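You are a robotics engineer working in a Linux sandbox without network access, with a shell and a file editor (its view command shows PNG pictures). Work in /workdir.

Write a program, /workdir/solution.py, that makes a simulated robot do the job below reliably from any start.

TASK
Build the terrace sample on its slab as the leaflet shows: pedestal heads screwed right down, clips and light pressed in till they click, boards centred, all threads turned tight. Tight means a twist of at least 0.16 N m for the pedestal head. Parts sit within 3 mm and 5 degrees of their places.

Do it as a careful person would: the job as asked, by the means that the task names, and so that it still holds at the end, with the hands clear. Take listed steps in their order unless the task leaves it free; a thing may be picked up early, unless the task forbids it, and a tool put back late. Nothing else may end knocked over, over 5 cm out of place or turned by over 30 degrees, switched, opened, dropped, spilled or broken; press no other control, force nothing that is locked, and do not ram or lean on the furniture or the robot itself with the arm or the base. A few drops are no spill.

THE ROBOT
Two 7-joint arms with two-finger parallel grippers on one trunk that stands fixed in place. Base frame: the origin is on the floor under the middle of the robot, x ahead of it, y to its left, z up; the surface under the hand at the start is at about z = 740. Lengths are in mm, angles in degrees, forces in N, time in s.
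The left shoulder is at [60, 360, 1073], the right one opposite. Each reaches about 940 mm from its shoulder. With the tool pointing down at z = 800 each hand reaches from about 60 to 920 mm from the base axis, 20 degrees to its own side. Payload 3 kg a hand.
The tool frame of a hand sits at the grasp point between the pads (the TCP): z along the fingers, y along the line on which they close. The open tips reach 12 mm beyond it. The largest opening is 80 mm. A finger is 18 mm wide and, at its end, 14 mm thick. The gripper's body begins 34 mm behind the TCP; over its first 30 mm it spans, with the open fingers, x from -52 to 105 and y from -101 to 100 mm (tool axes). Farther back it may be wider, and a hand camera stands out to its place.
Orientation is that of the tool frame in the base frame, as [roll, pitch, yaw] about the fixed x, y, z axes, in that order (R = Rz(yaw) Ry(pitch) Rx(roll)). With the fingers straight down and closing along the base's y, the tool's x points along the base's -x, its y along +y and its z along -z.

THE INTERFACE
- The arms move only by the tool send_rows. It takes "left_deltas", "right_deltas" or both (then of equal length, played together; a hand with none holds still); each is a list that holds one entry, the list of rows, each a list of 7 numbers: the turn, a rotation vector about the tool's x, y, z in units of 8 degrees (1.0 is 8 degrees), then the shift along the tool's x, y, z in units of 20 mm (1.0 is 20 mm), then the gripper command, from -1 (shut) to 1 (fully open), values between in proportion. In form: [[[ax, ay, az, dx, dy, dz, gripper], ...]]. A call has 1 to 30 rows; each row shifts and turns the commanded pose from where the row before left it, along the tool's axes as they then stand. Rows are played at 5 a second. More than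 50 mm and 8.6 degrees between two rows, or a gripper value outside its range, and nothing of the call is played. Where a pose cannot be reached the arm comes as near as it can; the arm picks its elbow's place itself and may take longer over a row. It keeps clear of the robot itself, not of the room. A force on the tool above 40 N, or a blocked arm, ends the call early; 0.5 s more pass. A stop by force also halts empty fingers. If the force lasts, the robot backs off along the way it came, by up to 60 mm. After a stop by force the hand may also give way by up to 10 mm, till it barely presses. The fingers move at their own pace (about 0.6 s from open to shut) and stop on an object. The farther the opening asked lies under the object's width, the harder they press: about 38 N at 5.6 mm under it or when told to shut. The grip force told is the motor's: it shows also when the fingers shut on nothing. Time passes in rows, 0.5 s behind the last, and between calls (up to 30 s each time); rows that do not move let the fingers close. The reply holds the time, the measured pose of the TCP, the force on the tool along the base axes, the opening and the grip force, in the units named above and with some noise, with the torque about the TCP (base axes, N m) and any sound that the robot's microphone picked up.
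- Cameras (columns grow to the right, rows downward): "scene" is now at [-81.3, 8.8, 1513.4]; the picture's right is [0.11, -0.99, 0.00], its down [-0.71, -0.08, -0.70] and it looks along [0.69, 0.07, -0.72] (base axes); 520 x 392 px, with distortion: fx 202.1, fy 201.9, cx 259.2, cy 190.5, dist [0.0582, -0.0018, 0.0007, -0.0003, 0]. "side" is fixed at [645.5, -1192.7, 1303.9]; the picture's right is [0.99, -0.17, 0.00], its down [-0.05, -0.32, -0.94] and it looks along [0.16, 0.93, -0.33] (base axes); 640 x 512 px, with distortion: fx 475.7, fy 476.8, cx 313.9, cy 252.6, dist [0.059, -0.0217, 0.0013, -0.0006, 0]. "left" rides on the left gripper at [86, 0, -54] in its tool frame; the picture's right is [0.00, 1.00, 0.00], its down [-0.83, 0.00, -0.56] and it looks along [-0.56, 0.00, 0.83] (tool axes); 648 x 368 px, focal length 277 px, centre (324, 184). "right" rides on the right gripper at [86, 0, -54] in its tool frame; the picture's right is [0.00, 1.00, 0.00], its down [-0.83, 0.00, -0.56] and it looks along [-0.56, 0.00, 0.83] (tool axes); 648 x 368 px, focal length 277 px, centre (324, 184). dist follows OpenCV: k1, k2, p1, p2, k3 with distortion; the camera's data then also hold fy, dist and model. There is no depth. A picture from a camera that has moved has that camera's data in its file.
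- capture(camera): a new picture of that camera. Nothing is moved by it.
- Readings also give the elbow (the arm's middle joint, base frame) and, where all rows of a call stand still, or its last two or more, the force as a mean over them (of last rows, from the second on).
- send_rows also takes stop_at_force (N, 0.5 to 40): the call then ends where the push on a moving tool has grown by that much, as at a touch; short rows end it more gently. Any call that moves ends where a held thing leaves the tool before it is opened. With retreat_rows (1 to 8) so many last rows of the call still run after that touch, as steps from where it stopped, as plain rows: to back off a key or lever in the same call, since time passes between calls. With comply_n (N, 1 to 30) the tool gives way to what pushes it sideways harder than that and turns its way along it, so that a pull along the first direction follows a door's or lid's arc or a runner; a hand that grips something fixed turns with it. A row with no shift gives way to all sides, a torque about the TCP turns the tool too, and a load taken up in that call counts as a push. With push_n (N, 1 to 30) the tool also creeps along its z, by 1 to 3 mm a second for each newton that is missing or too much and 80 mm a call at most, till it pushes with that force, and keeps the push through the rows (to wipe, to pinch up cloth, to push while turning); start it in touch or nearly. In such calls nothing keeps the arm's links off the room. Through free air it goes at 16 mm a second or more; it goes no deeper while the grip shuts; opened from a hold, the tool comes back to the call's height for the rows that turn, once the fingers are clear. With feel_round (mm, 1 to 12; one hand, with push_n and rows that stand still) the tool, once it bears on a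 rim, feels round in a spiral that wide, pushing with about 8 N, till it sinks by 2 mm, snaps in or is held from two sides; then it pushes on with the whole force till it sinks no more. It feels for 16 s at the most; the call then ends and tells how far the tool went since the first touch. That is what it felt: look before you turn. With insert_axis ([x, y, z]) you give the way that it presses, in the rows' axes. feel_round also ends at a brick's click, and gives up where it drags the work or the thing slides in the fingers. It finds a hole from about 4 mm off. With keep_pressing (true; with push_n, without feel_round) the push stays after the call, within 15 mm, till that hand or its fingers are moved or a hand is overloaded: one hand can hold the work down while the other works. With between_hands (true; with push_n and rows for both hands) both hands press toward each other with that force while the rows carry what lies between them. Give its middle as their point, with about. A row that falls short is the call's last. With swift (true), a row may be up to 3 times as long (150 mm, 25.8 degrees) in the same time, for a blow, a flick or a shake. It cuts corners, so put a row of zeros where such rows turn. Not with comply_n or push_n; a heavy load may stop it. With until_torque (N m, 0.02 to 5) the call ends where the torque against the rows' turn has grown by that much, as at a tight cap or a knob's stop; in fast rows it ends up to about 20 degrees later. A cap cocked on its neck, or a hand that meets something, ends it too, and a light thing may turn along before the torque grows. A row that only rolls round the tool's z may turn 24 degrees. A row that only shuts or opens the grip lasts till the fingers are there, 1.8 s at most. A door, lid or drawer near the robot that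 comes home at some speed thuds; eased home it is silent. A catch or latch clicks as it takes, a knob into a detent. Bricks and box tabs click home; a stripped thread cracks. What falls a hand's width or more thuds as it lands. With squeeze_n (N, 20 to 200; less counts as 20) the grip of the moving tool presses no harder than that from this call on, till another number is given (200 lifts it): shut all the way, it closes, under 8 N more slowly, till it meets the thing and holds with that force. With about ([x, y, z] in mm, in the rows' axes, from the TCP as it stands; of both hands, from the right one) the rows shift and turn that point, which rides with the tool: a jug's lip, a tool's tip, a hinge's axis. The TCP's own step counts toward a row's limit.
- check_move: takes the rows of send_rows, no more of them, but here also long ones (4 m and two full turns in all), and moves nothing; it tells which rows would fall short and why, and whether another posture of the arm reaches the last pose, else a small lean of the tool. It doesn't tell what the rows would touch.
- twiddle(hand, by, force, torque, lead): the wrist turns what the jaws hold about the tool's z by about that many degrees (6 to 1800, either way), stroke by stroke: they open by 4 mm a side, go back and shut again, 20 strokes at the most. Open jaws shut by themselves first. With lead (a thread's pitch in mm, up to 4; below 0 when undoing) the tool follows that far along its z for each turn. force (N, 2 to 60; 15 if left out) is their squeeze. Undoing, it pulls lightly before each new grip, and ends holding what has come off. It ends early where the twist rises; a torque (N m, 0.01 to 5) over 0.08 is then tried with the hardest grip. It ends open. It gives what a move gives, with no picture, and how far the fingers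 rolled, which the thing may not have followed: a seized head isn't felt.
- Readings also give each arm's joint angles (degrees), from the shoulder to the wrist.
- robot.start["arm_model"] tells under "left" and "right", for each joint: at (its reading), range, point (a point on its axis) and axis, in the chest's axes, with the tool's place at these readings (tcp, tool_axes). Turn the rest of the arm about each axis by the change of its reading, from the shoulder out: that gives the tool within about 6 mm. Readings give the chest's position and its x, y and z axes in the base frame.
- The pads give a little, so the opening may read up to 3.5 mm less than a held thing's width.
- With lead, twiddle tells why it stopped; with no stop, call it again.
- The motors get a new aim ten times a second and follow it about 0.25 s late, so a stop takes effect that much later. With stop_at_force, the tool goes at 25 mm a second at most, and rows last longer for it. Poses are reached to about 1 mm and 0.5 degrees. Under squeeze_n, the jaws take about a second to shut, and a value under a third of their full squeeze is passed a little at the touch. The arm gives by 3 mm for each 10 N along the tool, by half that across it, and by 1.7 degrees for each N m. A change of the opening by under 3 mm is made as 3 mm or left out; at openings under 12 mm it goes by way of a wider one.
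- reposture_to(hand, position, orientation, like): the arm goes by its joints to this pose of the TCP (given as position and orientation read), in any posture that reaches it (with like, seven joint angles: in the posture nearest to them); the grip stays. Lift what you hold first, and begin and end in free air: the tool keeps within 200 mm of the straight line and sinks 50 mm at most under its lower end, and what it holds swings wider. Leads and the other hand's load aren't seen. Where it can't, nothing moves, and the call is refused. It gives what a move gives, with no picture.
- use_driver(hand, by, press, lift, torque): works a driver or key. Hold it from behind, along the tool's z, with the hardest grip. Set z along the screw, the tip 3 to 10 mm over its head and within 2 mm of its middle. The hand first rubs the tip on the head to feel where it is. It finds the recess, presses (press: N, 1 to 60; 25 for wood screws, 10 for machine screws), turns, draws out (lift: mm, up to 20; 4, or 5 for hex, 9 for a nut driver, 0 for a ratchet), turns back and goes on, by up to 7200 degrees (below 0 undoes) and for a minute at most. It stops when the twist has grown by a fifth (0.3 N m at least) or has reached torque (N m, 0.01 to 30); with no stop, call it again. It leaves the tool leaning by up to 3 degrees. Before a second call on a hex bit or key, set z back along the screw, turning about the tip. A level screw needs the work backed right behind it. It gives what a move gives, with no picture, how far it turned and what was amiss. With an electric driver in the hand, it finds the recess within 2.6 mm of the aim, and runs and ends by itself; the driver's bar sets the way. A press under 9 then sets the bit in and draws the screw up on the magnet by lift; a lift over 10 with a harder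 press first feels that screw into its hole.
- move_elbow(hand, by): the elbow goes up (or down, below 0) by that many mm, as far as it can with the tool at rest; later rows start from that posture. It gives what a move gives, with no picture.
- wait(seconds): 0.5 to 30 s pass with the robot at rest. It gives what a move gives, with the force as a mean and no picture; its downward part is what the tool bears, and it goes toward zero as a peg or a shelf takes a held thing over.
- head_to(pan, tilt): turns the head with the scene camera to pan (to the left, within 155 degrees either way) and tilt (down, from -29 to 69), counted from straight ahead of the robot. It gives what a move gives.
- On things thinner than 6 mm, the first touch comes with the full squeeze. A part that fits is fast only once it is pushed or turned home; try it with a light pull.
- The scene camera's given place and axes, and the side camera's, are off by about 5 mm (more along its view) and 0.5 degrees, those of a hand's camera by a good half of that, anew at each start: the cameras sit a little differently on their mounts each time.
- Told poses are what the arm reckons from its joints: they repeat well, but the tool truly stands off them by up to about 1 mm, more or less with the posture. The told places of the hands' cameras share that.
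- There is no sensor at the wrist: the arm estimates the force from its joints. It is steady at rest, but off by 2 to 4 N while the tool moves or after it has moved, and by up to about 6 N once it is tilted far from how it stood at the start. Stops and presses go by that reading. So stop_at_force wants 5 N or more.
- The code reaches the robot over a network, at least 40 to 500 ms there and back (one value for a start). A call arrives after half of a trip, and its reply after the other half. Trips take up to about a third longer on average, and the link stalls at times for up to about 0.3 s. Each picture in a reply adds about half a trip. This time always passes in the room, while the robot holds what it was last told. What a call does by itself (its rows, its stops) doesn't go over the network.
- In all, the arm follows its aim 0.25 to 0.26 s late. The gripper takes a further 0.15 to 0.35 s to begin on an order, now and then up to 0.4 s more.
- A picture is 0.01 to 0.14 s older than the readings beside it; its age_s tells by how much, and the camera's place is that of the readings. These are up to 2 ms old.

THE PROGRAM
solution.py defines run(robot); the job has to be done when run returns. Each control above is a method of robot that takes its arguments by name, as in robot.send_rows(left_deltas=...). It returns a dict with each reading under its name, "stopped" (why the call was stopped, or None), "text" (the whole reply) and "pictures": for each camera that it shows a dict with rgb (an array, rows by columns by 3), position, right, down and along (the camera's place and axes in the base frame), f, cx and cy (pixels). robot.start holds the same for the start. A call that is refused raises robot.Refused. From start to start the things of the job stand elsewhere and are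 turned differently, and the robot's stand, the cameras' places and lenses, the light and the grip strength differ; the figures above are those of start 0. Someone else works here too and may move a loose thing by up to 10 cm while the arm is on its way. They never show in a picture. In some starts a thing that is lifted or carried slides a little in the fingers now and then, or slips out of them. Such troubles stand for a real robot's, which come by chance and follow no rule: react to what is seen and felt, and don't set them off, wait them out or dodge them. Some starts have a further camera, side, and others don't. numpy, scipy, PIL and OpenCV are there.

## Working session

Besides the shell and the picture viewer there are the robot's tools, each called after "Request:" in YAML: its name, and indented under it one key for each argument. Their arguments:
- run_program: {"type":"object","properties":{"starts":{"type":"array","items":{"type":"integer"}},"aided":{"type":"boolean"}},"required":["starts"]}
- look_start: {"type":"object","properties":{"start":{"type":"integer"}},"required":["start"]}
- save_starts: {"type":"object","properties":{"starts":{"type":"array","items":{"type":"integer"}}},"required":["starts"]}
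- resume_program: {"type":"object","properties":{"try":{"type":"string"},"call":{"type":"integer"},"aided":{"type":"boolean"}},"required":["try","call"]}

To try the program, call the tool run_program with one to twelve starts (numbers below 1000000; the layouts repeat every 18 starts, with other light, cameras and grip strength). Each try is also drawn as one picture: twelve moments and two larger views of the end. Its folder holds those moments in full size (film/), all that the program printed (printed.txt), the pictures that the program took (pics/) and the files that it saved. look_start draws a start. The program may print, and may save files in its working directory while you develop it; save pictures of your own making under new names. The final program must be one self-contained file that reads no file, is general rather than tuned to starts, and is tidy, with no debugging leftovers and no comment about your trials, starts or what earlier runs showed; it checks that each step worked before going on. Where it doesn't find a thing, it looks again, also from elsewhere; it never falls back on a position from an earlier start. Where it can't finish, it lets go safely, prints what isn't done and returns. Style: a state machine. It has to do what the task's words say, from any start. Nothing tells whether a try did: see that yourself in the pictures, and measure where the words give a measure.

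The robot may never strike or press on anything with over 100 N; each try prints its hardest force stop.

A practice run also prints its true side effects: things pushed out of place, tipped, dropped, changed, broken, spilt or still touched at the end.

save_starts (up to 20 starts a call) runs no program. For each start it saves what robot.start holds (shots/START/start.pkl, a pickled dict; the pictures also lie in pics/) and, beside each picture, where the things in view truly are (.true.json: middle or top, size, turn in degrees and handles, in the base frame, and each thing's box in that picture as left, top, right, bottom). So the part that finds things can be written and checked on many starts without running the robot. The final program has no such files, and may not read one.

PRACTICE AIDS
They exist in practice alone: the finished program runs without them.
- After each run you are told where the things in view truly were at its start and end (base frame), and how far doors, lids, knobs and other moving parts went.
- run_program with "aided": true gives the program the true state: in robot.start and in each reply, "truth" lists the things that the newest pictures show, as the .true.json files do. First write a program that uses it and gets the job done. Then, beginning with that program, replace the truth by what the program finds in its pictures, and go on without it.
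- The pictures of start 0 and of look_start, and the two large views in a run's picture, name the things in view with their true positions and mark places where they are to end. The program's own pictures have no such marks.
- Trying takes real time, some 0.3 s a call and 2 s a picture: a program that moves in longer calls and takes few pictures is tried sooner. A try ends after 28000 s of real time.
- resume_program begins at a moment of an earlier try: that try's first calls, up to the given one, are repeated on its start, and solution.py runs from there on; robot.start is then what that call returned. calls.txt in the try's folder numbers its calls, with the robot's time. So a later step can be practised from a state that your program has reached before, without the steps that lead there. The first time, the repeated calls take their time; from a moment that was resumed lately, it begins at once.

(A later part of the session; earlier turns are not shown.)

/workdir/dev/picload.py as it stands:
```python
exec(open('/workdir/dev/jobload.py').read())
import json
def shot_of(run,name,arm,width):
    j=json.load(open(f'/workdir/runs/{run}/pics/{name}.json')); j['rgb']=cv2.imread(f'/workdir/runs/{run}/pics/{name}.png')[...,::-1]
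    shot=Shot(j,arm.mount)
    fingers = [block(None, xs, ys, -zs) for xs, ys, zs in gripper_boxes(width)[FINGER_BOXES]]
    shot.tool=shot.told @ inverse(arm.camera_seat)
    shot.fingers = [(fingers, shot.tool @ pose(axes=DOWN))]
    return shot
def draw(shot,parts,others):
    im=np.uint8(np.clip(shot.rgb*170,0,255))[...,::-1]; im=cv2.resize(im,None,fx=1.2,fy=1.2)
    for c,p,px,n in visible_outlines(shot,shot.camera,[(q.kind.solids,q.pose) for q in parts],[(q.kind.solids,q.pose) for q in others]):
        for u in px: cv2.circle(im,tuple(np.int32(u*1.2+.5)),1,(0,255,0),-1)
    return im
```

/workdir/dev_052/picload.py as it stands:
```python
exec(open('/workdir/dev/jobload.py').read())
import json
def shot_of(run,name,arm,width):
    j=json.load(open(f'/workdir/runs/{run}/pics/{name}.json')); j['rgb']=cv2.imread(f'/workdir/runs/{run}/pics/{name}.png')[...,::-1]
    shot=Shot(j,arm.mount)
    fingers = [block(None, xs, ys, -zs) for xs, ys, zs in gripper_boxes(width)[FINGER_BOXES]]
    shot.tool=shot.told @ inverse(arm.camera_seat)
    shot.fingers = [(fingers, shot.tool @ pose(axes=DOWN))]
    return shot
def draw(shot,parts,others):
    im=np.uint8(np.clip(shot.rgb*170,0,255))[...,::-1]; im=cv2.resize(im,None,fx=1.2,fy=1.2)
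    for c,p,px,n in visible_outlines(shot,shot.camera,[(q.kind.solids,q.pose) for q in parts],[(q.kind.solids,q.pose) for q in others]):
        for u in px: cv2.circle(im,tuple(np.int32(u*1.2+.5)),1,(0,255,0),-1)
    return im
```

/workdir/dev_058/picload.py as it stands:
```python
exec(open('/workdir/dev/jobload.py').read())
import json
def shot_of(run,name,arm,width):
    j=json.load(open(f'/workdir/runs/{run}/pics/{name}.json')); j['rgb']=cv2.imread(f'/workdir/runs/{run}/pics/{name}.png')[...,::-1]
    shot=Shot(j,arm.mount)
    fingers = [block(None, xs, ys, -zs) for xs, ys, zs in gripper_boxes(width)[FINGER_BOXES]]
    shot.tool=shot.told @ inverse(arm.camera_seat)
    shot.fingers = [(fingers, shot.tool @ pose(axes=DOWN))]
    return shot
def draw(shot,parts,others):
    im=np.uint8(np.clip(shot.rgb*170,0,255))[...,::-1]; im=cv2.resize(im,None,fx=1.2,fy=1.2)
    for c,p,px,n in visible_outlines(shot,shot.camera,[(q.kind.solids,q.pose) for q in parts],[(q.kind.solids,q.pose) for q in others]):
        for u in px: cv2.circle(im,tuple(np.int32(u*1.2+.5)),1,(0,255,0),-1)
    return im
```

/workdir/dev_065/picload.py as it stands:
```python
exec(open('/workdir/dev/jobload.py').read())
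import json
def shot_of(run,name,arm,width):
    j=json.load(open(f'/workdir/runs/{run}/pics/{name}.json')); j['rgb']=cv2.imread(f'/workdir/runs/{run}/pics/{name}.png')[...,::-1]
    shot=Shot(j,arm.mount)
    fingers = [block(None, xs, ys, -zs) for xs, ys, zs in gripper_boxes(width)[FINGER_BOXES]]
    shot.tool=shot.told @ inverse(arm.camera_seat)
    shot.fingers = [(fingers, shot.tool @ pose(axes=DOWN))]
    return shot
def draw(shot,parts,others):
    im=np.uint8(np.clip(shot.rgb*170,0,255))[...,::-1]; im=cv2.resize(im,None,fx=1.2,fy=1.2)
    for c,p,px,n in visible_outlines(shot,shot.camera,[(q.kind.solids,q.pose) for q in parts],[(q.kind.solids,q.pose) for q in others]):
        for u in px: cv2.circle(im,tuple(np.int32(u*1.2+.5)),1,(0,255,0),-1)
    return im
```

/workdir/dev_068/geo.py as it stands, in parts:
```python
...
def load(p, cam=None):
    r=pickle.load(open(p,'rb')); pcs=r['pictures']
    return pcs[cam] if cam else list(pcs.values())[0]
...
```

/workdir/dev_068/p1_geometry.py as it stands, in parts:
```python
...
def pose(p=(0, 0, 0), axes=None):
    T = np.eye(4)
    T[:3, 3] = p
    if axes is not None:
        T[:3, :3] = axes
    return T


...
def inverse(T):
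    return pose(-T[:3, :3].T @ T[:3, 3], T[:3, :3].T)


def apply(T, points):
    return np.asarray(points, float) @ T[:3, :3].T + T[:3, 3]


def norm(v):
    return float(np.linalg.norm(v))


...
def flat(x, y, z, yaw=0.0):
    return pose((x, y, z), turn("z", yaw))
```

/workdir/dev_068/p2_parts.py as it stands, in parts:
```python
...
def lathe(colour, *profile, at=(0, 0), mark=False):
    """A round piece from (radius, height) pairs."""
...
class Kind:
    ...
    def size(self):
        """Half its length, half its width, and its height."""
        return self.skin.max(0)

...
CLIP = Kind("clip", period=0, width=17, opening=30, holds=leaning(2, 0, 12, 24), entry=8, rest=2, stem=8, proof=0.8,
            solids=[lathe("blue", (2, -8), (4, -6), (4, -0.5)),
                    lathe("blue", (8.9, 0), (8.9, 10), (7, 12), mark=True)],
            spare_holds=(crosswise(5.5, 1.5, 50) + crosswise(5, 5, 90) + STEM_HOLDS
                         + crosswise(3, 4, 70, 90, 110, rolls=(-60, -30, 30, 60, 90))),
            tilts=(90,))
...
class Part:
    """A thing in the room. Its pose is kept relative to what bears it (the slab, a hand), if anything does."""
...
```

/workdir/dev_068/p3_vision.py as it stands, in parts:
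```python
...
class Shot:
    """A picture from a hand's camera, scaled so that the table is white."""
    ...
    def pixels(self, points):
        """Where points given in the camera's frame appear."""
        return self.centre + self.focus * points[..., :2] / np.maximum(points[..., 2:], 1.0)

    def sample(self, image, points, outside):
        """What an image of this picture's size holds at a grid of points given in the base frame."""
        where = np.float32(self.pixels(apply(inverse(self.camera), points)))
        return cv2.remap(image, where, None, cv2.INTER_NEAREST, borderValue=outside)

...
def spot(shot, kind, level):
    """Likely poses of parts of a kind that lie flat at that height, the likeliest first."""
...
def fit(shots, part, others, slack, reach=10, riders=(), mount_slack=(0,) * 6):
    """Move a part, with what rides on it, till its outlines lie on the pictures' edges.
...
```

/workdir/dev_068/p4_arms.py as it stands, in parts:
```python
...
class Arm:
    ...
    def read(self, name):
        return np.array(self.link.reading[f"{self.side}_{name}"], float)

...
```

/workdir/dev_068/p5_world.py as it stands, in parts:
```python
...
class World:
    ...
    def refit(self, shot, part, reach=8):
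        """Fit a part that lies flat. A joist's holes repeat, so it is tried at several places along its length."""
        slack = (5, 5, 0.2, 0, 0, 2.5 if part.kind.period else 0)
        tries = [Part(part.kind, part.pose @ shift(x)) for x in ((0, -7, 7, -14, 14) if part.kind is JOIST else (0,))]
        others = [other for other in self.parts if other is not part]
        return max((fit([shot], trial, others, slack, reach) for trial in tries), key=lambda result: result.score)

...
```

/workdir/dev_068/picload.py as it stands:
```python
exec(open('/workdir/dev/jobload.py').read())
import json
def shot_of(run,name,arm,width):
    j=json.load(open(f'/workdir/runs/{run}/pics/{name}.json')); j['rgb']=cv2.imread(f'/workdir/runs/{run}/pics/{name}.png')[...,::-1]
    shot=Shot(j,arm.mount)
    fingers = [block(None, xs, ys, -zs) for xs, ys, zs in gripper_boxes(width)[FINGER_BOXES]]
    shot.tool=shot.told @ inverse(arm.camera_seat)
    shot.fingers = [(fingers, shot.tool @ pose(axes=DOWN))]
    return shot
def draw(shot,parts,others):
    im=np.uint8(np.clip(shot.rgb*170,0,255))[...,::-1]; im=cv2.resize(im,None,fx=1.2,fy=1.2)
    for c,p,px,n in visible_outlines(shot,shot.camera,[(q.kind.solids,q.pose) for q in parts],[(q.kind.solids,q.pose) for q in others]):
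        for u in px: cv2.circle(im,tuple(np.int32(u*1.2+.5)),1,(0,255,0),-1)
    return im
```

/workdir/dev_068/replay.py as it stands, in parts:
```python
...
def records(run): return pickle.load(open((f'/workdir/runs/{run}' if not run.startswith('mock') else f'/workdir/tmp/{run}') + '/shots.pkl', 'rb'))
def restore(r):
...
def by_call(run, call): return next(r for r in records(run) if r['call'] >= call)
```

```bash
cd /workdir && grep -l -E "joist (left the fingers|fell)" runs/*/printed.txt runs/*/log.txt 2>/dev/null | sort | cut -d/ -f2 | uniq | tr '\n' ' '; echo; grep -h -o -E "the [a-z ]+ left the fingers" runs/0{36,39,41,46,52,58,65,68}_*/printed.txt | sort | uniq -c; cat dev/fallen_cases.txt | head -40; cat dev/jobload.py; cat dev/fallen_test.py
```

```text
011_start13 011_start3 019_start9 036_start208 039_start213 041_start245 041_start251 041_start252 046_start262 047_start263 068_start283 068_start295 
      3 the board left the fingers
      2 the clip left the fingers
      2 the drilled board left the fingers
      6 the head left the fingers
      8 the joist left the fingers
     11 the light left the fingers
      9 the pad left the fingers
[('015_start9', (45, 47, 49), 'head', (747, -25), 190, (727, -99, 0)),
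 ('015_start9', (156, 158, 160), 'head', (770, -28), 190, (847, -96, 132)),
 ('015_start9', (258, 260, 262), 'head', (663, 82), 190, (697, 29, 0)),
 ('015_start9', (378, 380, 382), 'head', (698, 65), 190, (837, -95, 132)),
 ('015_start9', (391, 393, 395), 'head', (837, -95), 60, (837, -95, 132)),
 ('015_start9', (403, 405, 407), 'head', (837, -95), 60, (837, -95, 132)),
 ('015_start9', (57, 59, 61), 'head', (640, -230), 190, (727, -99, 0)),
 ('014_start9', (314, 316, 318), 'clip', (632, -111), 190, (672, -82, 90)),
 ('014_start9', (320, 322, 324), 'clip', (672, -82), 60, (672, -82, 90)),
 ('016_start9', (51, 53, 55), 'head', (731, -96), 60, (731, -97, 71)),
 ('016_start9', (109, 111, 113), 'head', (771, -28), 190, (775, -93, 0)),
 ('016_start9', (115, 117, 119), 'head', (775, -93), 60, (775, -93, 0)),
 ('019_start9', (281, 283, 285), 'joist', (808, -143), 190, (861, -201, 0)),
 ('019_start9', (287, 289, 291), 'joist', (861, -201), 60, (861, -201, 0)),
 ('019_start9', (304, 306, 308), 'joist', (712, 27), 190, (736, -58, 104)),
 ('019_start9', (304, 306, 308), 'joist', (736, -58), 60, (736, -58, 104)),
 ('019_start9', (310, 312, 314), 'joist', (712, 27), 60, None),
 ('019_start9', (317, 319, 321), 'joist', (712, 27), 60, None),
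 ('020_start9', (449, 451, 453), 'board', (566, 372), 60, (566, 372, 0)),
 ('020_start9', (491, 493, 495), 'board', (546, 254), 60, (546, 254, 180)),
 ('021_start9', (659, 661, 663), 'clip', (704, -101), 60, (704, -101, 180)),
 ('021_start9', (585, 587, 589), 'clip', (730, -72), 60, (730, -72, 90)),
 ('021_start9', (320, 322, 324), 'clip', (664, -156), 60, (664, -156, 53)),
]
"""load a saved job: job = load(RUN, CALL, STATE)"""
import glob, pickle, sys, time, io
exec(''.join(open(f).read() for f in sorted(glob.glob('/workdir/dev/p[0-9]_*.py'))) + open('/workdir/dev/w_log.py').read())
fit = _fit
def load(run, call, state):
    saves = pickle.load(open(f'/workdir/runs/{run}/saves.pkl', 'rb'))
    job = Job.__new__(Job); job.lost = None; job.link = None; load_job(job, saves[call, state])
    job.world.slab_home = job.__dict__.get('slab_home', getattr(job.world, 'slab_home', None)); return job
def why(job, part, goal):
    w = job.world; kind = part.kind
    for arm in job.arms:
        for hold in [*kind.holds, *kind.spare_holds]:
            tool = hold.tool(kind.opening); out = []
            for place, obst in ((part.pose, w.obstacles(part)), (goal, w.obstacles(part))):
                rows = []
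                floor = apply(place, kind.skin)[:, 2].min() + 0.7 if tilt(place) > 2.5 else -math.inf
                for a in kind.turns:
                    T = place @ spin('z', a) @ tool
                    if tilt(T) < 180 - STEEPEST: continue
                    ok = [lowest_point(T, kind.opening, FINGER_BOXES) >= floor, arm.spare_reach(T) > 0 and abs(arm.swing(T)) < WRIST_SWING - 12]
                    rows.append((all(ok), round(w.room(T, kind.opening, obst), 1), ok, int(180 - tilt(T))))
                out.append(max(rows, default=None))
            if out[0]: print(arm.side, round(hold.height, 1), hold.pitch, out)
exec(open('/workdir/dev/replay.py').read())
from functools import lru_cache
DEBUG = len(sys.argv) > 1
R = lru_cache(None)(records)
CASES = eval(open('/workdir/dev/fallen_cases.txt').read())
def load(case):
    run, calls, kind, around, reach, true = case
    rs = [next(r for r in R(run) if r['call'] >= c) for c in calls]
    got = [restore(r) for r in rs]
    return [g[0] for g in got], got[-1][1], KINDS[kind], rs
if 'fallen_test' in sys.argv[0]:
    pick = [int(a) for a in sys.argv[1:]] or range(len(CASES)); ims = []
    for i in pick:
        case = CASES[i]; shots, w, kind, rs = load(case); t = time.time()
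        part = Part(kind, flat(*case[3], w.table)); place = w.stray(shots, part) if case[4] < 100 else None
        if case[4] >= 100:
            g = w.guesses(shots, part, 190); print(i, kind.name, 'far', [np.int32(q.middle).tolist() for k, q in enumerate(g) if all(norm(q.middle - o.middle) > 45 for o in g[:k])][:4], 'true', case[5]); continue
        if place is None: print(i, kind.name, 'NONE', 'true', case[5], '%.1fs' % (time.time() - t)); continue
        part.pose = place; s = part.skin; r = fit(shots, part, w.parts, (0.01,) * 3 + (0,) * 3, 2)
        print(i, kind.name, (s.max(0) + s.min(0)) / 2, 'tilt %.0f' % tilt(place), 'low %.1f' % (s[:, 2].min() - w.table), 'share %.2f' % r.share, 'true', case[5], '%.1fs' % (time.time() - t))
        for sh in shots[:3]:
            im = draw_fit(sh, [part], scale=1); u, v = sh.pixels(apply(inverse(sh.camera), part.middle)); H, W = im.shape[:2]
            u, v = W - u, H - v; h = 40 if kind.size[0] < 12 else 70 if kind.size[0] < 50 else 150
            ims.append(cv2.resize(cv2.getRectSubPix(im, (2 * h, 2 * h), (float(u), float(v))), (140, 140)))
    if ims: grid(ims, 9, '/workdir/tmp/v.png')
```

```bash
cd /workdir && cat dev/p4_arms.py dev/p1_geometry.py; sed -n 296,306p dev/p6_job.py
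```

```text
# ---------------------------------------------------------------- arms

WRIST_BEHIND, WRIST_ASIDE = 207.0, 88.0     # the wrist's centre, from the TCP
WRIST_REACH = 713.0                         # how far from the shoulder that centre can be
WRIST_SWING = 145.0                         # how far the last joint may turn either way from the middle of its range
STEEPEST = 52.0                             # how far the tool may lean
WOUND_UP = 65.0                             # how far the upper arm may be turned about itself
TOUCH = 7.0                                 # N: the force at which a guarded move ends


class Trouble(Exception):
    """Something didn't go as the present step needs it to. The weight tells as how many setbacks it counts."""

    def __init__(self, text, weight=1):
        super().__init__(text)
        self.weight = weight


class Link:
    """The robot, with its newest readings."""

    def __init__(self, robot):
        self.robot, self.reading = robot, robot.start
        self.snaps = 0      # how many clicks were heard

    def call(self, control, **arguments):
        try:
            self.reading = getattr(self.robot, control)(**arguments)
        except self.robot.Refused as refusal:
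            raise Trouble(f"{control} was refused: {refusal}")

    def send(self, **arguments):
        self.call("send_rows", **arguments)
        self.snaps += any(line.startswith("heard") and ("snap" in line or "click" in line)
                          for line in self.reading["text"].splitlines())
        return self.reading["stopped"]


class Arm:
    """One arm with its gripper and camera. `aim` is the pose last commanded, `pose` the one measured."""

    def __init__(self, link, side):
        self.link, self.side = link, side
        start = link.reading
        self.sign = 1 if side == "left" else -1
        self.shoulder = np.add(start["chest position"], start["arm_model"][side]["point"][0])
        self.aim, self.opening = self.pose, self.width
        self.camera_seat = inverse(self.pose) @ Shot(start["pictures"][side]).told
        self.mount = np.eye(4)      # the camera's true place relative to its told one
        self.load = None
        self.free_force = np.zeros(3)       # the force read before the last approach

    def read(self, name):
        return np.array(self.link.reading[f"{self.side}_{name}"], float)

    @property
    def pose(self):
        return pose(self.read("position"), Rotation.from_euler("xyz", self.read("orientation"), degrees=True).as_matrix())

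    @property
    def width(self):
        return float(self.read("width"))

    @property
    def holds_load(self):
        return self.load is not None and self.width > (self.load.kind.stem or self.load.kind.width) / 2

    def bearing(self, point):
        return heading(np.asarray(point)[:2] - self.shoulder[:2])

    def middle_yaw(self, point):
        """The tool's yaw at which the last joint stands in the middle of its range."""
        return self.bearing(point) - 45 * self.sign

    def angles(self, tool):
        """The tool's yaw, counted so that the last joint can follow it, and its lean as a rotation vector."""
        axis = np.cross(-UP, tool[:3, 2])
        lean = unit(axis) * math.degrees(math.atan2(norm(axis), -tool[2, 2]))
        yaw = heading(twist([0, 0, 0, *-lean])[:3, :3] @ tool[:3, 1]) - 90
        middle = self.middle_yaw(tool[:3, 3])
        return middle + wrap(yaw - middle), lean

    def swing(self, tool):
        return self.angles(tool)[0] - self.middle_yaw(tool[:3, 3])

    def spare_reach(self, tool):
        """By how many mm the pose lies within the arm's reach."""
        if abs(self.swing(tool)) > WRIST_SWING:
            return -math.inf
        x, y, z = apply(inverse(tool), self.shoulder)
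        return WRIST_REACH - math.hypot(math.hypot(x, y) - WRIST_ASIDE, z + WRIST_BEHIND)

    def line(self, start, goal, step):
        """Poses along the straight way between two poses, a row apart."""
        (yaw, lean), (goal_yaw, goal_lean) = self.angles(start), self.angles(goal)
        way = goal[:3, 3] - start[:3, 3]
        rows = max(1, math.ceil(max(norm(way) / step, (abs(goal_yaw - yaw) + norm(goal_lean - lean)) / 8.4)))
        return [twist([*(start[:3, 3] + t * way), *(lean + t * (goal_lean - lean))])
                @ pose(axes=turn("z", yaw + t * (goal_yaw - yaw)) @ DOWN) for t in np.arange(1, rows + 1) / rows]

    def rows(self, poses):
        """The rows that lead through these poses; the aim moves on to the last."""
        rows = []
        for goal in poses:
            step = inverse(self.aim) @ goal
            rows.append([*rotation_vector(step[:3, :3]) / 8, *step[:3, 3] / 20, min(1.0, self.opening / 40 - 1)])
            self.aim = goal
        return [np.round(rows, 6).tolist()]

    def play(self, poses, **options):
        """Go through the poses. Tells whether the force or torque named in the options ended the move."""
        for first in range(0, len(poses), 30):
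            way = unit((poses[-1] - [self.aim, *poses][-2])[:3, 3])
            stopped = self.link.send(**{f"{self.side}_deltas": self.rows(poses[first:first + 30])}, **options)
            if stopped and "row's line" in stopped:
                self.aim = pose(way * (way @ (self.pose - self.aim)[:3, 3])) @ self.aim
            elif stopped or "out of reach" in self.link.reading["text"]:
                self.aim = self.pose
            if self.load and not self.holds_load:
                raise Trouble(f"the {self.load.kind.name} left the fingers")
            if stopped and "asked" in stopped:
                return True
            if stopped:
                raise Trouble(f"the {self.side} arm was stopped: {stopped}", weight=4 if "limit" in stopped else 1)
        return False

    def move(self, *goals, step=45.0, rest=0, **options):
        """Go straight from goal to goal, with a pause at each corner."""
        poses = [self.aim]
        for goal in goals:
            if not np.allclose(goal, poses[-1], atol=0.02):
                poses += self.line(poses[-1], goal, step) + [goal]
        return self.play(poses[1:-1] + [goals[-1]] * rest, **options)

    def approach(self, near, goal, step):
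        """Go to near, and feel on to the goal, less what the hand lags sideways. Tells whether it met something."""
        for _ in range(3):
            self.move(near, step=25, rest=1)
            lag = (near - self.pose)[:3, 3]
            if norm(lag) < 2.5 and norm(rotation_vector((inverse(self.pose) @ near)[:3, :3])) < 1.2:
                break
            self.aim = self.pose
        else:
            raise Trouble(f"the {self.side} hand doesn't get to its place")
        self.free_force = self.read("force")
        way = unit((goal - near)[:3, 3])
        aside = pose(0.8 * (lag - way * (lag @ way)))
        return self.play(self.line(aside @ near, aside @ goal, step), stop_at_force=TOUCH)

    def wriggle(self):
        """Lead the load round in a small circle, turning it to and fro, so that it slips off a rim that it stands on."""
        load, aim = self.aim @ self.load.local, shift(z=-1) @ self.aim
        angles = np.radians(np.arange(0, 450, 45))
        self.play([load @ flat(1.5 * math.cos(angle), 1.5 * math.sin(angle), 0, 1.2 * math.cos(angle)) @ inverse(load) @ aim
                   for angle in angles] + [aim])

    def roll(self, degrees, advance=0.0, **options):
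        """Turn about the tool's z, and advance along it meanwhile."""
        rows = max(1, math.ceil(abs(degrees) / 22.5))
        return self.play([self.aim @ pose((0, 0, share * advance), turn("z", share * degrees))
                          for share in np.arange(1, rows + 1) / rows], **options)

    def unwind(self):
        """Take the plain posture, with the elbow on top. Where that is refused, the arm stays as it is."""
        plain = [-self.sign * self.bearing(self.aim[:3, 3]), 0, 0, 135, 0, 45, float(self.read("joint angles")[6])]
        with suppress(Trouble):
            self.link.call("move_elbow", hand=self.side, by=100)
        with suppress(Trouble):
            self.link.call("reposture_to", hand=self.side, position=self.read("position").tolist(),
                           orientation=self.read("orientation").tolist(), like=plain)
        self.aim = self.pose

    def grip(self, opening, squeeze=200):
        self.opening = opening
        self.play([self.aim], squeeze_n=squeeze)

    def shoot(self, picture=None):
        shot = Shot(picture or self.link.robot.capture(camera=self.side)["pictures"][self.side], self.mount)
        fingers = [block(None, xs, ys, -zs) for xs, ys, zs in gripper_boxes(self.width)[FINGER_BOXES]]
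        shot.fingers = [(fingers, shot.told @ inverse(self.camera_seat) @ pose(axes=DOWN))]
        return shot

    def view(self, point, distance, axes):
        """The pose from which the camera looks at a point, leaning outward as far as the reach asks for, or None."""
        outward = turn("z", self.bearing(point)) @ (0, -1, 0)
        for lean in range(0, 40, 5):
            leaning_axes = turn(outward, lean) @ axes
            tool = pose(point - leaning_axes @ (CAMERA + distance * SIGHT), leaning_axes)
            if self.spare_reach(tool) > 0:
                return tool
        return None

    def facing(self, point, yaw=0.0, lean=0.0):
        """Tool axes with the camera on the shoulder's side of the point (or turned by yaw), leaning outward."""
        return turn("z", self.bearing(point)) @ turn("y", -lean) @ turn("z", yaw) @ DOWN
"""Builds the terrace sample on its slab: heads, pads, joists, clips, boards and light, in the leaflet's order.

The hand cameras find each thing by its colour and fit its outline. The state machine (Job, at the end of the file) takes
every part through SIGHT, GRASP, CARRY, LOWER, then SCREW or PRESS where it needs that, and CHECK. Whatever goes wrong leads
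to RECOVER, from where the part is sought and taken anew.
"""
import itertools
import math
from collections import Counter
from contextlib import suppress
from dataclasses import dataclass, replace
from enum import Enum, auto
from functools import cached_property

import cv2
import numpy as np
from scipy.spatial.transform import Rotation

# ---------------------------------------------------------------- poses (4 x 4 matrices; mm and degrees)

UP = np.array([0.0, 0.0, 1.0])
DOWN = np.diag([-1.0, 1.0, -1.0])      # fingers straight down, camera on the robot's side


def pose(p=(0, 0, 0), axes=None):
    T = np.eye(4)
    T[:3, 3] = p
    if axes is not None:
        T[:3, :3] = axes
    return T


def shift(x=0.0, y=0.0, z=0.0):
    return pose((x, y, z))


def turn(axis, degrees):
    """Rotation matrix about 'x', 'y', 'z' or a vector."""
    axis = np.eye(3)["xyz".index(axis)] if isinstance(axis, str) else unit(axis)
    return Rotation.from_rotvec(axis * degrees, degrees=True).as_matrix()


def spin(axis, degrees):
    return pose(axes=turn(axis, degrees))


def twist(x):
    """The pose of a shift x[:3] and a rotation vector x[3:]."""
    return pose(x[:3], Rotation.from_rotvec(np.array(x[3:], float), degrees=True).as_matrix())


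def rotation_vector(axes):
    return Rotation.from_matrix(axes).as_rotvec(degrees=True)


def inverse(T):
    return pose(-T[:3, :3].T @ T[:3, 3], T[:3, :3].T)


def apply(T, points):
    return np.asarray(points, float) @ T[:3, :3].T + T[:3, 3]


def norm(v):
    return float(np.linalg.norm(v))


def unit(v):
    return np.asarray(v, float) / max(norm(v), 1e-9)


def wrap(degrees, period=360.0):
    return (degrees + period / 2) % period - period / 2


def heading(v):
    return math.degrees(math.atan2(v[1], v[0]))


def tilt(T):
    """The angle between a part's own z and the vertical."""
    return math.degrees(math.acos(np.clip(T[2, 2], -1, 1)))


def flat(x, y, z, yaw=0.0):
    return pose((x, y, z), turn("z", yaw))
            if world.loose(kind):
                return State.CHOOSE
        self.lost = Part(kind, world.slab.pose)
        return State.FIND_FALLEN

    def find_fallen(self):
        """Look for a part in whatever way it lies: first where it was lost, then all over the table."""
        world, part = self.world, self.lost
        for arm in self.arms:
            arm.opening = 80    # shut fingers would hide the same spot from every side
        for x, y in (part.middle[:2], (640, -230), (800, -270), (640, 60), (640, 370), (800, 390), (700, -450)):
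```

```bash
cd /workdir && cat > tmp/t284.py <<'E'
exec(open('/workdir/dev/picload.py').read())
job=load('066_start288',397,'SIGHT'); arm=job.arms[1]; w=job.world; arm.mount=np.eye(4)
calls=[l.split() for l in open('/workdir/runs/068_start284/calls.txt')]
files = sorted((f for f in glob.glob(f'/workdir/runs/068_start284/pics/*.png') if '/000_' not in f), key=lambda f: int(os.path.basename(f).split('_')[0]))
ims=[]
for i,c in enumerate(calls):
    if c[-1]=='wait':
        n=sum(c[-1]=='capture' for c in calls[:i]); name=os.path.basename(files[n-1])[:-4]
        arm=job.arms['right' in name]; arm.mount=np.eye(4)
        shot=shot_of('068_start284',name,arm,30); w.parts=[]
        ps=spot(shot,CLIP,752); p=min(ps,key=lambda p:norm(shot.pixels(apply(inverse(shot.camera),p[:3,3]))-shot.centre))
        r=w.refit(shot,Part(CLIP,p),12)
        top = np.array([lathe(None, (radius, CLIP.size[2])).points for radius in (3, 4.5)])
        light = shot.sample(cv2.GaussianBlur(shot.rgb.mean(2), (0, 0), 0.7), apply(r.pose, top), outside=0)
        print(name,r.pose[:3,3],r.share,light.std()/light.mean(),light.mean())
        u=shot.pixels(apply(inverse(shot.camera),apply(r.pose,top).reshape(-1,3))); c=np.int32(u.mean(0))
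        im=cv2.resize(np.uint8(np.clip(shot.rgb*220,0,255))[c[1]-30:c[1]+30,c[0]-30:c[0]+30,::-1],None,fx=4,fy=4)
        for q in u: cv2.circle(im,tuple(np.int32((q-c+30.5)*4)),0,(0,255,0),-1)
        ims.append(im)
cv2.imwrite('/workdir/tmp/w.png',np.hstack(ims[:6]))
E
python3 tmp/t284.py; ls tmp/*.py | head -50
```

```text
454_right [ 610.2 -130.   752. ] 0.6129032258064516 0.087165445 0.42842698
471_right [ 610.3 -130.3  752. ] 0.6129032258064516 0.081805855 0.4293658
488_right [ 610.3 -129.7  752. ] 0.6129032258064516 0.0813712 0.43176824
504_right [ 610.3 -130.4  752. ] 0.5806451612903226 0.08429847 0.42513236
525_right [ 610.4 -130.1  752. ] 0.5806451612903226 0.08723465 0.43594807
542_right [ 610.2 -129.6  752. ] 0.6 0.088670544 0.4431587
559_right [ 610.2 -130.4  752. ] 0.5483870967741935 0.08701019 0.41729197
576_right [ 610.1 -129.8  752. ] 0.5806451612903226 0.08484237 0.43517494
592_right [ 610.4 -130.8  752. ] 0.5806451612903226 0.078720234 0.4128244
609_right [ 610.3 -129.4  752. ] 0.5483870967741935 0.093098074 0.44443512
625_right [ 610.4 -130.5  752. ] 0.5483870967741935 0.077269696 0.41775614
646_right [ 610.3 -129.9  752. ] 0.5806451612903226 0.09341159 0.43281478
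663_right [ 610.4 -130.5  752. ] 0.5666666666666667 0.085500576 0.4106086
679_right [ 610.2 -130.5  752. ] 0.6129032258064516 0.080628075 0.41549644
tmp/cal.py
tmp/col.py
tmp/crop.py
tmp/d1.py
tmp/d2.py
tmp/e.py
tmp/e1.py
tmp/e10.py
tmp/e11.py
tmp/e12.py
tmp/e13.py
tmp/e2.py
tmp/e3.py
tmp/e4.py
tmp/e5.py
tmp/e6.py
tmp/e7.py
tmp/e8.py
tmp/e9.py
tmp/edit.py
tmp/exp_tail.py
tmp/fallen_test_old.py
tmp/geo2.py
tmp/groove.py
tmp/groove_all.py
tmp/hook.py
tmp/inh.py
tmp/inhand.py
tmp/jg.py
tmp/leaf.py
tmp/leaf2.py
tmp/lt.py
tmp/lt2.py
tmp/lt3.py
tmp/lt4.py
tmp/lt5.py
tmp/lt6.py
tmp/lt7.py
tmp/lt8.py
tmp/m.py
tmp/mock_solution.py
tmp/ortho.py
tmp/plan.py
tmp/press_stats.py
tmp/r260.py
tmp/r263.py
tmp/replay_old.py
tmp/sh.py
tmp/sh2.py
tmp/shade.py
```

View /workdir/tmp/w.png

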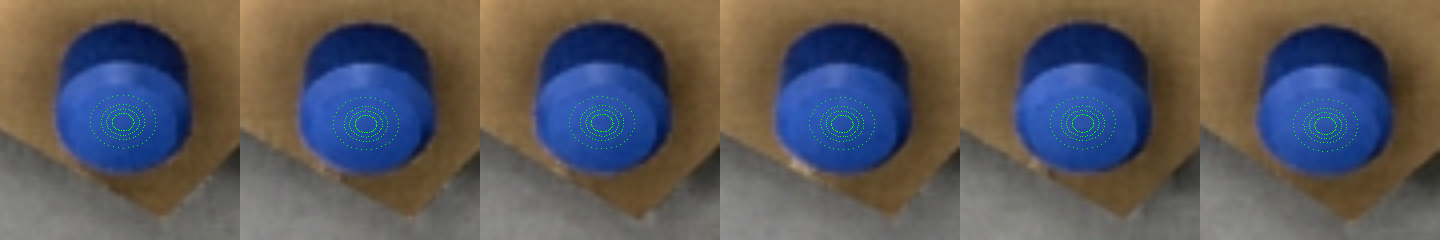

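```bash
cd /workdir && cat tmp/shade.py; cat dev/replay.py; ls -t tmp/*.py | head -8
```

```text
exec(open('/workdir/dev/replay.py').read())
import json, os
gridp = np.array([[(r*math.cos(a), r*math.sin(a), 12) for a in np.arange(16)*np.pi/8] for r in (1.5, 3, 4.5)])
def feat(sh, place):
    v = sh.sample(cv2.GaussianBlur(sh.rgb.mean(2), (0,0), 0.7), apply(place, gridp), outside=0)
    return v.std()/max(v.mean(),1e-6) if v.all() else None
def crop(sh, place):
    u, v = sh.pixels(apply(inverse(sh.camera), apply(place,(0,0,12))))
    return cv2.resize(cv2.getRectSubPix(np.uint8(np.clip(sh.rgb*200,0,255))[...,::-1].copy(), (50, 50), (float(u), float(v))), (100, 100))
up, down = [], []
for d in sorted(glob.glob('/workdir/runs/0[345]*/shots.pkl')):
    run = d.split('/')[-2]
    try: rs = records(run)
    except Exception: continue
    n = 0
    for r in rs:
        if r['state'] not in ('SIGHT', 'CHECK', 'FIND_FALLEN') or r['part'] is None or r['parts'][r['part']][0] != 'clip': continue
        P = r['parts'][r['part']][1]; t = tilt(P)
        if 10 < t < 170: continue
        if t < 10:
            n += 1
            if n % 3: continue
        sh, w, part = restore(r)
        res = fit([sh], part, w.parts, (3,3,0.1,0,0,0), 6)
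        if not res.good: continue
        place = flat(*res.pose[:3,3] - (0,0,12*(t>90)))
        f = feat(sh, place)
        if f is not None and norm(sh.camera[:3,3]-place[:3,3]) < 230: (up if t < 10 else down).append((f, run, r['call'], crop(sh, place)))
for f in sorted(glob.glob('/workdir/runs/065_start288/pics/*.png')):
    n = int(os.path.basename(f).split('_')[0])
    if not (424 <= n <= 432 or 458 <= n <= 490): continue
    j = json.load(open(f[:-3]+'json')); j['rgb'] = cv2.imread(f)[...,::-1]; sh = Shot(j)
    if n < 435: guess = min(spot(sh, CLIP, 752), key=lambda p: norm(p[:2,3]-(582,-146)))
    else: guess = flat(698,139,835.7)
    res = fit([sh], Part(CLIP, guess), [], (5,5,0.1,0,0,0), 10)
    if norm(sh.camera[:3,3]-res.pose[:3,3]) < 230: down.append((feat(sh, res.pose), '288', n, crop(sh, res.pose)))
up.sort(key=lambda a: -a[0]); down.sort(key=lambda a: a[0])
print(len(up), np.percentile([a[0] for a in up], (50, 90, 99, 100))*100, [(round(float(a[0]),3), a[1], a[2]) for a in up[:8]])
print(len(down), [(round(float(a[0]),3), a[1][:3], a[2]) for a in down])
grid([a[3] for a in up[:14]] + [a[3] for a in down[:28]], 14, '/workdir/tmp/v.png')
"""helpers to replay recorded shots: exec this file"""
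import glob, pickle, sys, time
exec(''.join(open(f).read() for f in sorted(glob.glob('/workdir/dev/p[1-5]_*.py'))) + open('/workdir/dev/dbg.py').read())
np.set_printoptions(precision=1, suppress=True, linewidth=200)
KINDS = {k.name: k for k in (SLAB, BORE, *LOOSE_KINDS)}
class Hand:
    pass
def records(run): return pickle.load(open((f'/workdir/runs/{run}' if not run.startswith('mock') else f'/workdir/tmp/{run}') + '/shots.pkl', 'rb'))
def restore(r):
    pic = dict(r['pic']); pic['rgb'] = cv2.imdecode(np.frombuffer(pic['rgb'], np.uint8), 1)
    sh = Shot(pic, r['mount']); sh.raw = pic['rgb']; sh.fingers = [([block(None, b[0], b[1], -b[2]) for b in gripper_boxes(r['width'])[:8]], r['tool'] @ pose(axes=DOWN))]
    w = World(); w.table = r['table']; arm = Arm.__new__(Arm); arm.__class__ = type('A', (Arm,), dict(pose=r['tool']))
    for name, P, b in r['parts']:
        p = Part(KINDS[name], P); w.parts.append(p)
        if name == 'slab': w.slab = p
        if b: p.pass_to(arm if b == 'arm' else w.slab)
    return sh, w, (w.parts[r['part']] if r['part'] is not None else None)
def by_call(run, call): return next(r for r in records(run) if r['call'] >= call)
tmp/t284.py
tmp/inhand.py
tmp/shade.py
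tmp/exp_tail.py
tmp/hook.py
tmp/lt7.py
tmp/lt8.py
tmp/crop.py
```

```bash
cd /workdir && cat > tmp/shade2.py <<'E'
exec(open('/workdir/dev/replay.py').read())
import json, os
from multiprocessing import Pool
top = np.array([lathe(None, (radius, CLIP.size[2])).points for radius in (3, 4.5)])
A = np.column_stack([top.reshape(-1,3)[:,:2], np.ones(top.size//3)])
def feat(sh, place):
    out=[]
    for im in (sh.rgb.mean(2), sh.rgb[...,2]-sh.rgb[...,0], sh.rgb[...,2]):
        v = sh.sample(cv2.GaussianBlur(im, (0,0), 0.7), apply(place, top), outside=0).ravel()
        out += [v.std()/v.mean(), (v-A@np.linalg.lstsq(A,v,rcond=None)[0]).std()/v.mean()]
    return out
def pic(f):
    j = json.load(open(f[:-3]+'json')); j['rgb'] = cv2.imread(f)[...,::-1]; return j
def one(run):
    out=[]
    for f in sorted(glob.glob(run+'/pics/*_[lr]*.png')):
        j = json.load(open(f[:-3]+'json')); c=np.array(j['position']); a=np.array(j['along'])
        d=(758-c[2])/a[2]; p=c+a*d
        if not (140<d<215 and 520<p[0]<680 and -330<p[1]<-100): continue
        sh=Shot(pic(f)); ps=[q for q in spot(sh,CLIP,752) if norm(q[:2,3]-p[:2])<12]
        if not ps: continue
        res = fit([sh], Part(CLIP, ps[0]), [], (5,5,0.1,0,0,0), 10)
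        out.append((feat(sh,res.pose),f[14:]))
    return out
runs=[r for r in sorted(glob.glob('/workdir/runs/0[3-6]*_start[23]??')) if '288' not in r]
with Pool(8) as p: up=sum(p.map(one,runs),[])
down=[]
for d in sorted(glob.glob('/workdir/runs/0[2345]*/shots.pkl')+glob.glob('/workdir/runs/067*/shots.pkl')):
    run = d.split('/')[-2]
    try: rs = records(run)
    except Exception: continue
    for r in rs:
        if r['state'] not in ('SIGHT',) : continue
        for t in r['truth']:
            pass
for f in sorted(glob.glob('/workdir/runs/065_start288/pics/*.png')):
    n = int(os.path.basename(f).split('_')[0])
    if not (424 <= n <= 432 or 458 <= n <= 490): continue
    sh = Shot(pic(f))
    if n < 435: guess = min(spot(sh, CLIP, 752), key=lambda p: norm(p[:2,3]-(582,-146)))
    else: guess = flat(698,139,835.7)
    res = fit([sh], Part(CLIP, guess), [], (5,5,0.1,0,0,0), 10)
    if norm(sh.camera[:3,3]-res.pose[:3,3]) < 230: down.append((feat(sh, res.pose), n))
for c in (659,661,663):
    sh,w,_=restore(by_call('021_start9',c)); res=fit([sh],Part(CLIP,flat(704,-101,740)),[],(5,5,.1,0,0,0),10); down.append((feat(sh,res.pose),c))
np.set_printoptions(precision=3)
U=np.array([u[0] for u in up]); D=np.array([u[0] for u in down])
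print(len(U)); print(np.percentile(U,(50,90,99,100),axis=0)); print([up[i][1] for i in U.argmax(0)]); print(np.sort(U,0)[-6:]); print(len(D)); print(np.sort(D,0))
E
python3 tmp/shade2.py
```

```text
Traceback (most recent call last):
  File "/workdir/tmp/shade2.py", line 45, in <module>
    sh,w,_=restore(by_call('021_start9',c)); res=fit([sh],Part(CLIP,flat(704,-101,740)),[],(5,5,.1,0,0,0),10); down.append((feat(sh,res.pose),c))
                   ~~~~~~~^^^^^^^^^^^^^^^^
  File "<string>", line 18, in by_call
  File "<string>", line 8, in records
FileNotFoundError: [Errno 2] No such file or directory: '/workdir/runs/021_start9/shots.pkl'
```

```bash
cd /workdir && python3 - <<'E'
s=open('tmp/shade2.py').read()
a=s.index("for d in sorted(glob.glob('/workdir/runs/0[2345]"); b=s.index("for f in sorted(glob.glob('/workdir/runs/065")
s=s[:a]+'''for d in sorted(glob.glob('/workdir/runs/0[23456]*/shots.pkl')):
    run = d.split('/')[-2]
    try: rs = records(run)
    except Exception: continue
    for r in rs:
        if r['state'] not in ('SIGHT','FIND_FALLEN'): continue
        for t in r['truth']:
            if t['name']=='board clip' and t['tilt']>170 and norm(np.subtract(r['pic']['position'],t['centre']))<230:
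                sh,w,_=restore(r); res=fit([sh],Part(CLIP,flat(*t['centre'][:2],t['centre'][2]-10)),[],(5,5,.1,0,0,0),10); down.append((feat(sh,res.pose),run))
'''+s[b:]
a=s.index("for c in (659"); b=s.index("np.set_printoptions(precision=3)")
open('tmp/shade2.py','w').write(s[:a]+s[b:])
E
python3 tmp/shade2.py
```

```text
657
[[0.013 0.011 0.009 0.007 0.009 0.008]
 [0.053 0.019 0.035 0.015 0.049 0.013]
 [0.24  0.112 0.109 0.065 0.187 0.085]
 [0.297 0.153 0.171 0.077 0.227 0.114]]
['046_start263/pics/717_right.png', '046_start263/pics/717_right.png', '046_start263/pics/728_right.png', '046_start263/pics/728_right.png', '046_start263/pics/728_right.png', '046_start263/pics/717_right.png']
[[0.249 0.115 0.117 0.07  0.189 0.091]
 [0.257 0.117 0.136 0.07  0.198 0.092]
 [0.258 0.119 0.144 0.074 0.205 0.093]
 [0.279 0.121 0.145 0.074 0.209 0.094]
 [0.282 0.152 0.16  0.074 0.222 0.112]
 [0.297 0.153 0.171 0.077 0.227 0.114]]
35
[[0.164 0.064 0.089 0.036 0.129 0.05 ]
 [0.188 0.066 0.091 0.039 0.141 0.051]
 [0.198 0.068 0.093 0.041 0.152 0.058]
 [0.2   0.075 0.096 0.045 0.156 0.059]
 [0.203 0.08  0.097 0.045 0.157 0.061]
 [0.205 0.082 0.1   0.049 0.157 0.062]
 [0.208 0.085 0.1   0.053 0.16  0.066]
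 [0.215 0.09  0.101 0.054 0.161 0.07 ]
 [0.216 0.092 0.103 0.055 0.162 0.07 ]
 [0.219 0.093 0.104 0.056 0.163 0.073]
 [0.22  0.094 0.107 0.057 0.166 0.076]
 [0.221 0.096 0.114 0.057 0.167 0.076]
 [0.223 0.097 0.114 0.058 0.168 0.08 ]
 [0.223 0.097 0.117 0.06  0.17  0.083]
 [0.228 0.101 0.12  0.061 0.181 0.083]
 [0.229 0.106 0.121 0.064 0.183 0.084]
 [0.234 0.107 0.122 0.065 0.183 0.085]
 [0.235 0.107 0.127 0.065 0.184 0.086]
 [0.244 0.11  0.132 0.065 0.186 0.087]
 [0.249 0.111 0.134 0.07  0.193 0.087]
 [0.25  0.113 0.136 0.072 0.195 0.087]
 [0.258 0.114 0.139 0.077 0.203 0.089]
 [0.26  0.115 0.14  0.077 0.206 0.09 ]
 [0.264 0.116 0.146 0.078 0.207 0.091]
 [0.266 0.118 0.151 0.079 0.211 0.096]
 [0.275 0.12  0.154 0.079 0.215 0.096]
 [0.278 0.127 0.155 0.081 0.219 0.097]
 [0.286 0.131 0.159 0.082 0.224 0.101]
 [0.292 0.131 0.169 0.083 0.231 0.114]
 [0.309 0.157 0.17  0.097 0.234 0.123]
 [0.402 0.24  0.178 0.103 0.255 0.136]
 [0.544 0.279 0.354 0.17  0.439 0.22 ]
 [0.568 0.312 0.364 0.178 0.456 0.24 ]
 [  nan   nan   nan   nan   nan   nan]
 [  nan   nan   nan   nan   nan   nan]]/workdir/tmp/shade2.py:10: RuntimeWarning: invalid value encountered in scalar divide
  out += [v.std()/v.mean(), (v-A@np.linalg.lstsq(A,v,rcond=None)[0]).std()/v.mean()]
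```

```bash
cd /workdir && cat >> tmp/shade2.py <<'E'
print('----')
for i in np.argsort(-U[:,5])[:32]: print(up[i][1], U[i])
for i in np.argsort(-U[:,0])[18:32]: print('   ',up[i][1], U[i])
E
python3 tmp/shade2.py 2>/dev/null | sed -n '/----/,$p'
```

```text
----
046_start263/pics/717_right.png [0.297 0.153 0.136 0.074 0.222 0.114]
046_start263/pics/726_right.png [0.282 0.152 0.117 0.07  0.205 0.112]
046_start263/pics/728_right.png [0.279 0.115 0.171 0.077 0.227 0.094]
046_start263/pics/721_right.png [0.217 0.117 0.088 0.074 0.155 0.093]
046_start263/pics/744_right.png [0.249 0.121 0.109 0.064 0.185 0.092]
046_start263/pics/755_right.png [0.222 0.119 0.093 0.074 0.156 0.091]
046_start263/pics/730_right.png [0.205 0.114 0.081 0.07  0.146 0.09 ]
046_start263/pics/719_right.png [0.248 0.103 0.145 0.065 0.198 0.081]
046_start263/pics/750_right.png [0.257 0.11  0.109 0.056 0.189 0.08 ]
046_start263/pics/746_right.png [0.258 0.099 0.16  0.065 0.209 0.079]
046_start263/pics/748_right.png [0.222 0.104 0.08  0.06  0.157 0.078]
046_start263/pics/753_right.png [0.234 0.078 0.144 0.063 0.189 0.067]
046_start263/pics/601_right.png [0.077 0.073 0.044 0.043 0.056 0.053]
048_start263/pics/613_right.png [0.064 0.06  0.044 0.043 0.047 0.044]
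048_start263/pics/607_right.png [0.063 0.063 0.042 0.042 0.045 0.044]
046_start263/pics/607_right.png [0.07  0.064 0.044 0.04  0.05  0.044]
048_start263/pics/611_right.png [0.083 0.039 0.04  0.036 0.047 0.022]
046_start263/pics/605_right.png [0.083 0.039 0.029 0.027 0.049 0.022]
046_start263/pics/611_right.png [0.074 0.038 0.033 0.031 0.042 0.021]
050_start260/pics/708_right.png [0.033 0.025 0.044 0.027 0.034 0.021]
048_start263/pics/617_right.png [0.076 0.038 0.037 0.033 0.042 0.021]
046_start260/pics/501_right.png [0.024 0.021 0.044 0.033 0.027 0.019]
068_start284/pics/542_right.png [0.089 0.026 0.027 0.009 0.065 0.019]
068_start284/pics/679_right.png [0.08  0.023 0.033 0.012 0.061 0.018]
047_start260/pics/506_right.png [0.027 0.021 0.048 0.022 0.032 0.018]
068_start284/pics/646_right.png [0.094 0.025 0.033 0.01  0.069 0.017]
046_start263/pics/590_right.png [0.028 0.02  0.041 0.023 0.017 0.017]
046_start262/pics/400_left.png [0.043 0.017 0.038 0.024 0.039 0.017]
048_start263/pics/615_right.png [0.029 0.023 0.03  0.025 0.017 0.016]
048_start263/pics/609_right.png [0.042 0.023 0.028 0.021 0.022 0.016]
040_start239/pics/408_left.png [0.023 0.022 0.019 0.017 0.016 0.015]
068_start284/pics/609_right.png [0.092 0.021 0.032 0.009 0.068 0.015]
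    040_start212/pics/423_right.png [0.088 0.012 0.026 0.008 0.062 0.009]
    068_start284/pics/454_right.png [0.087 0.017 0.033 0.009 0.065 0.011]
    068_start284/pics/525_right.png [0.087 0.015 0.037 0.008 0.066 0.01 ]
    068_start284/pics/559_right.png [0.087 0.022 0.032 0.01  0.063 0.015]
    068_start284/pics/663_right.png [0.085 0.021 0.031 0.008 0.062 0.013]
    068_start284/pics/483_right.png [0.085 0.022 0.04  0.01  0.064 0.015]
    068_start284/pics/576_right.png [0.085 0.021 0.031 0.01  0.062 0.015]
    068_start284/pics/504_right.png [0.084 0.019 0.036 0.012 0.064 0.014]
    048_start263/pics/611_right.png [0.083 0.039 0.04  0.036 0.047 0.022]
    046_start263/pics/605_right.png [0.083 0.039 0.029 0.027 0.049 0.022]
    068_start284/pics/500_right.png [0.082 0.019 0.04  0.008 0.063 0.012]
    068_start284/pics/471_right.png [0.081 0.022 0.031 0.009 0.06  0.015]
    068_start284/pics/605_right.png [0.081 0.019 0.04  0.01  0.063 0.014]
    068_start284/pics/488_right.png [0.081 0.018 0.031 0.011 0.06  0.014]
```

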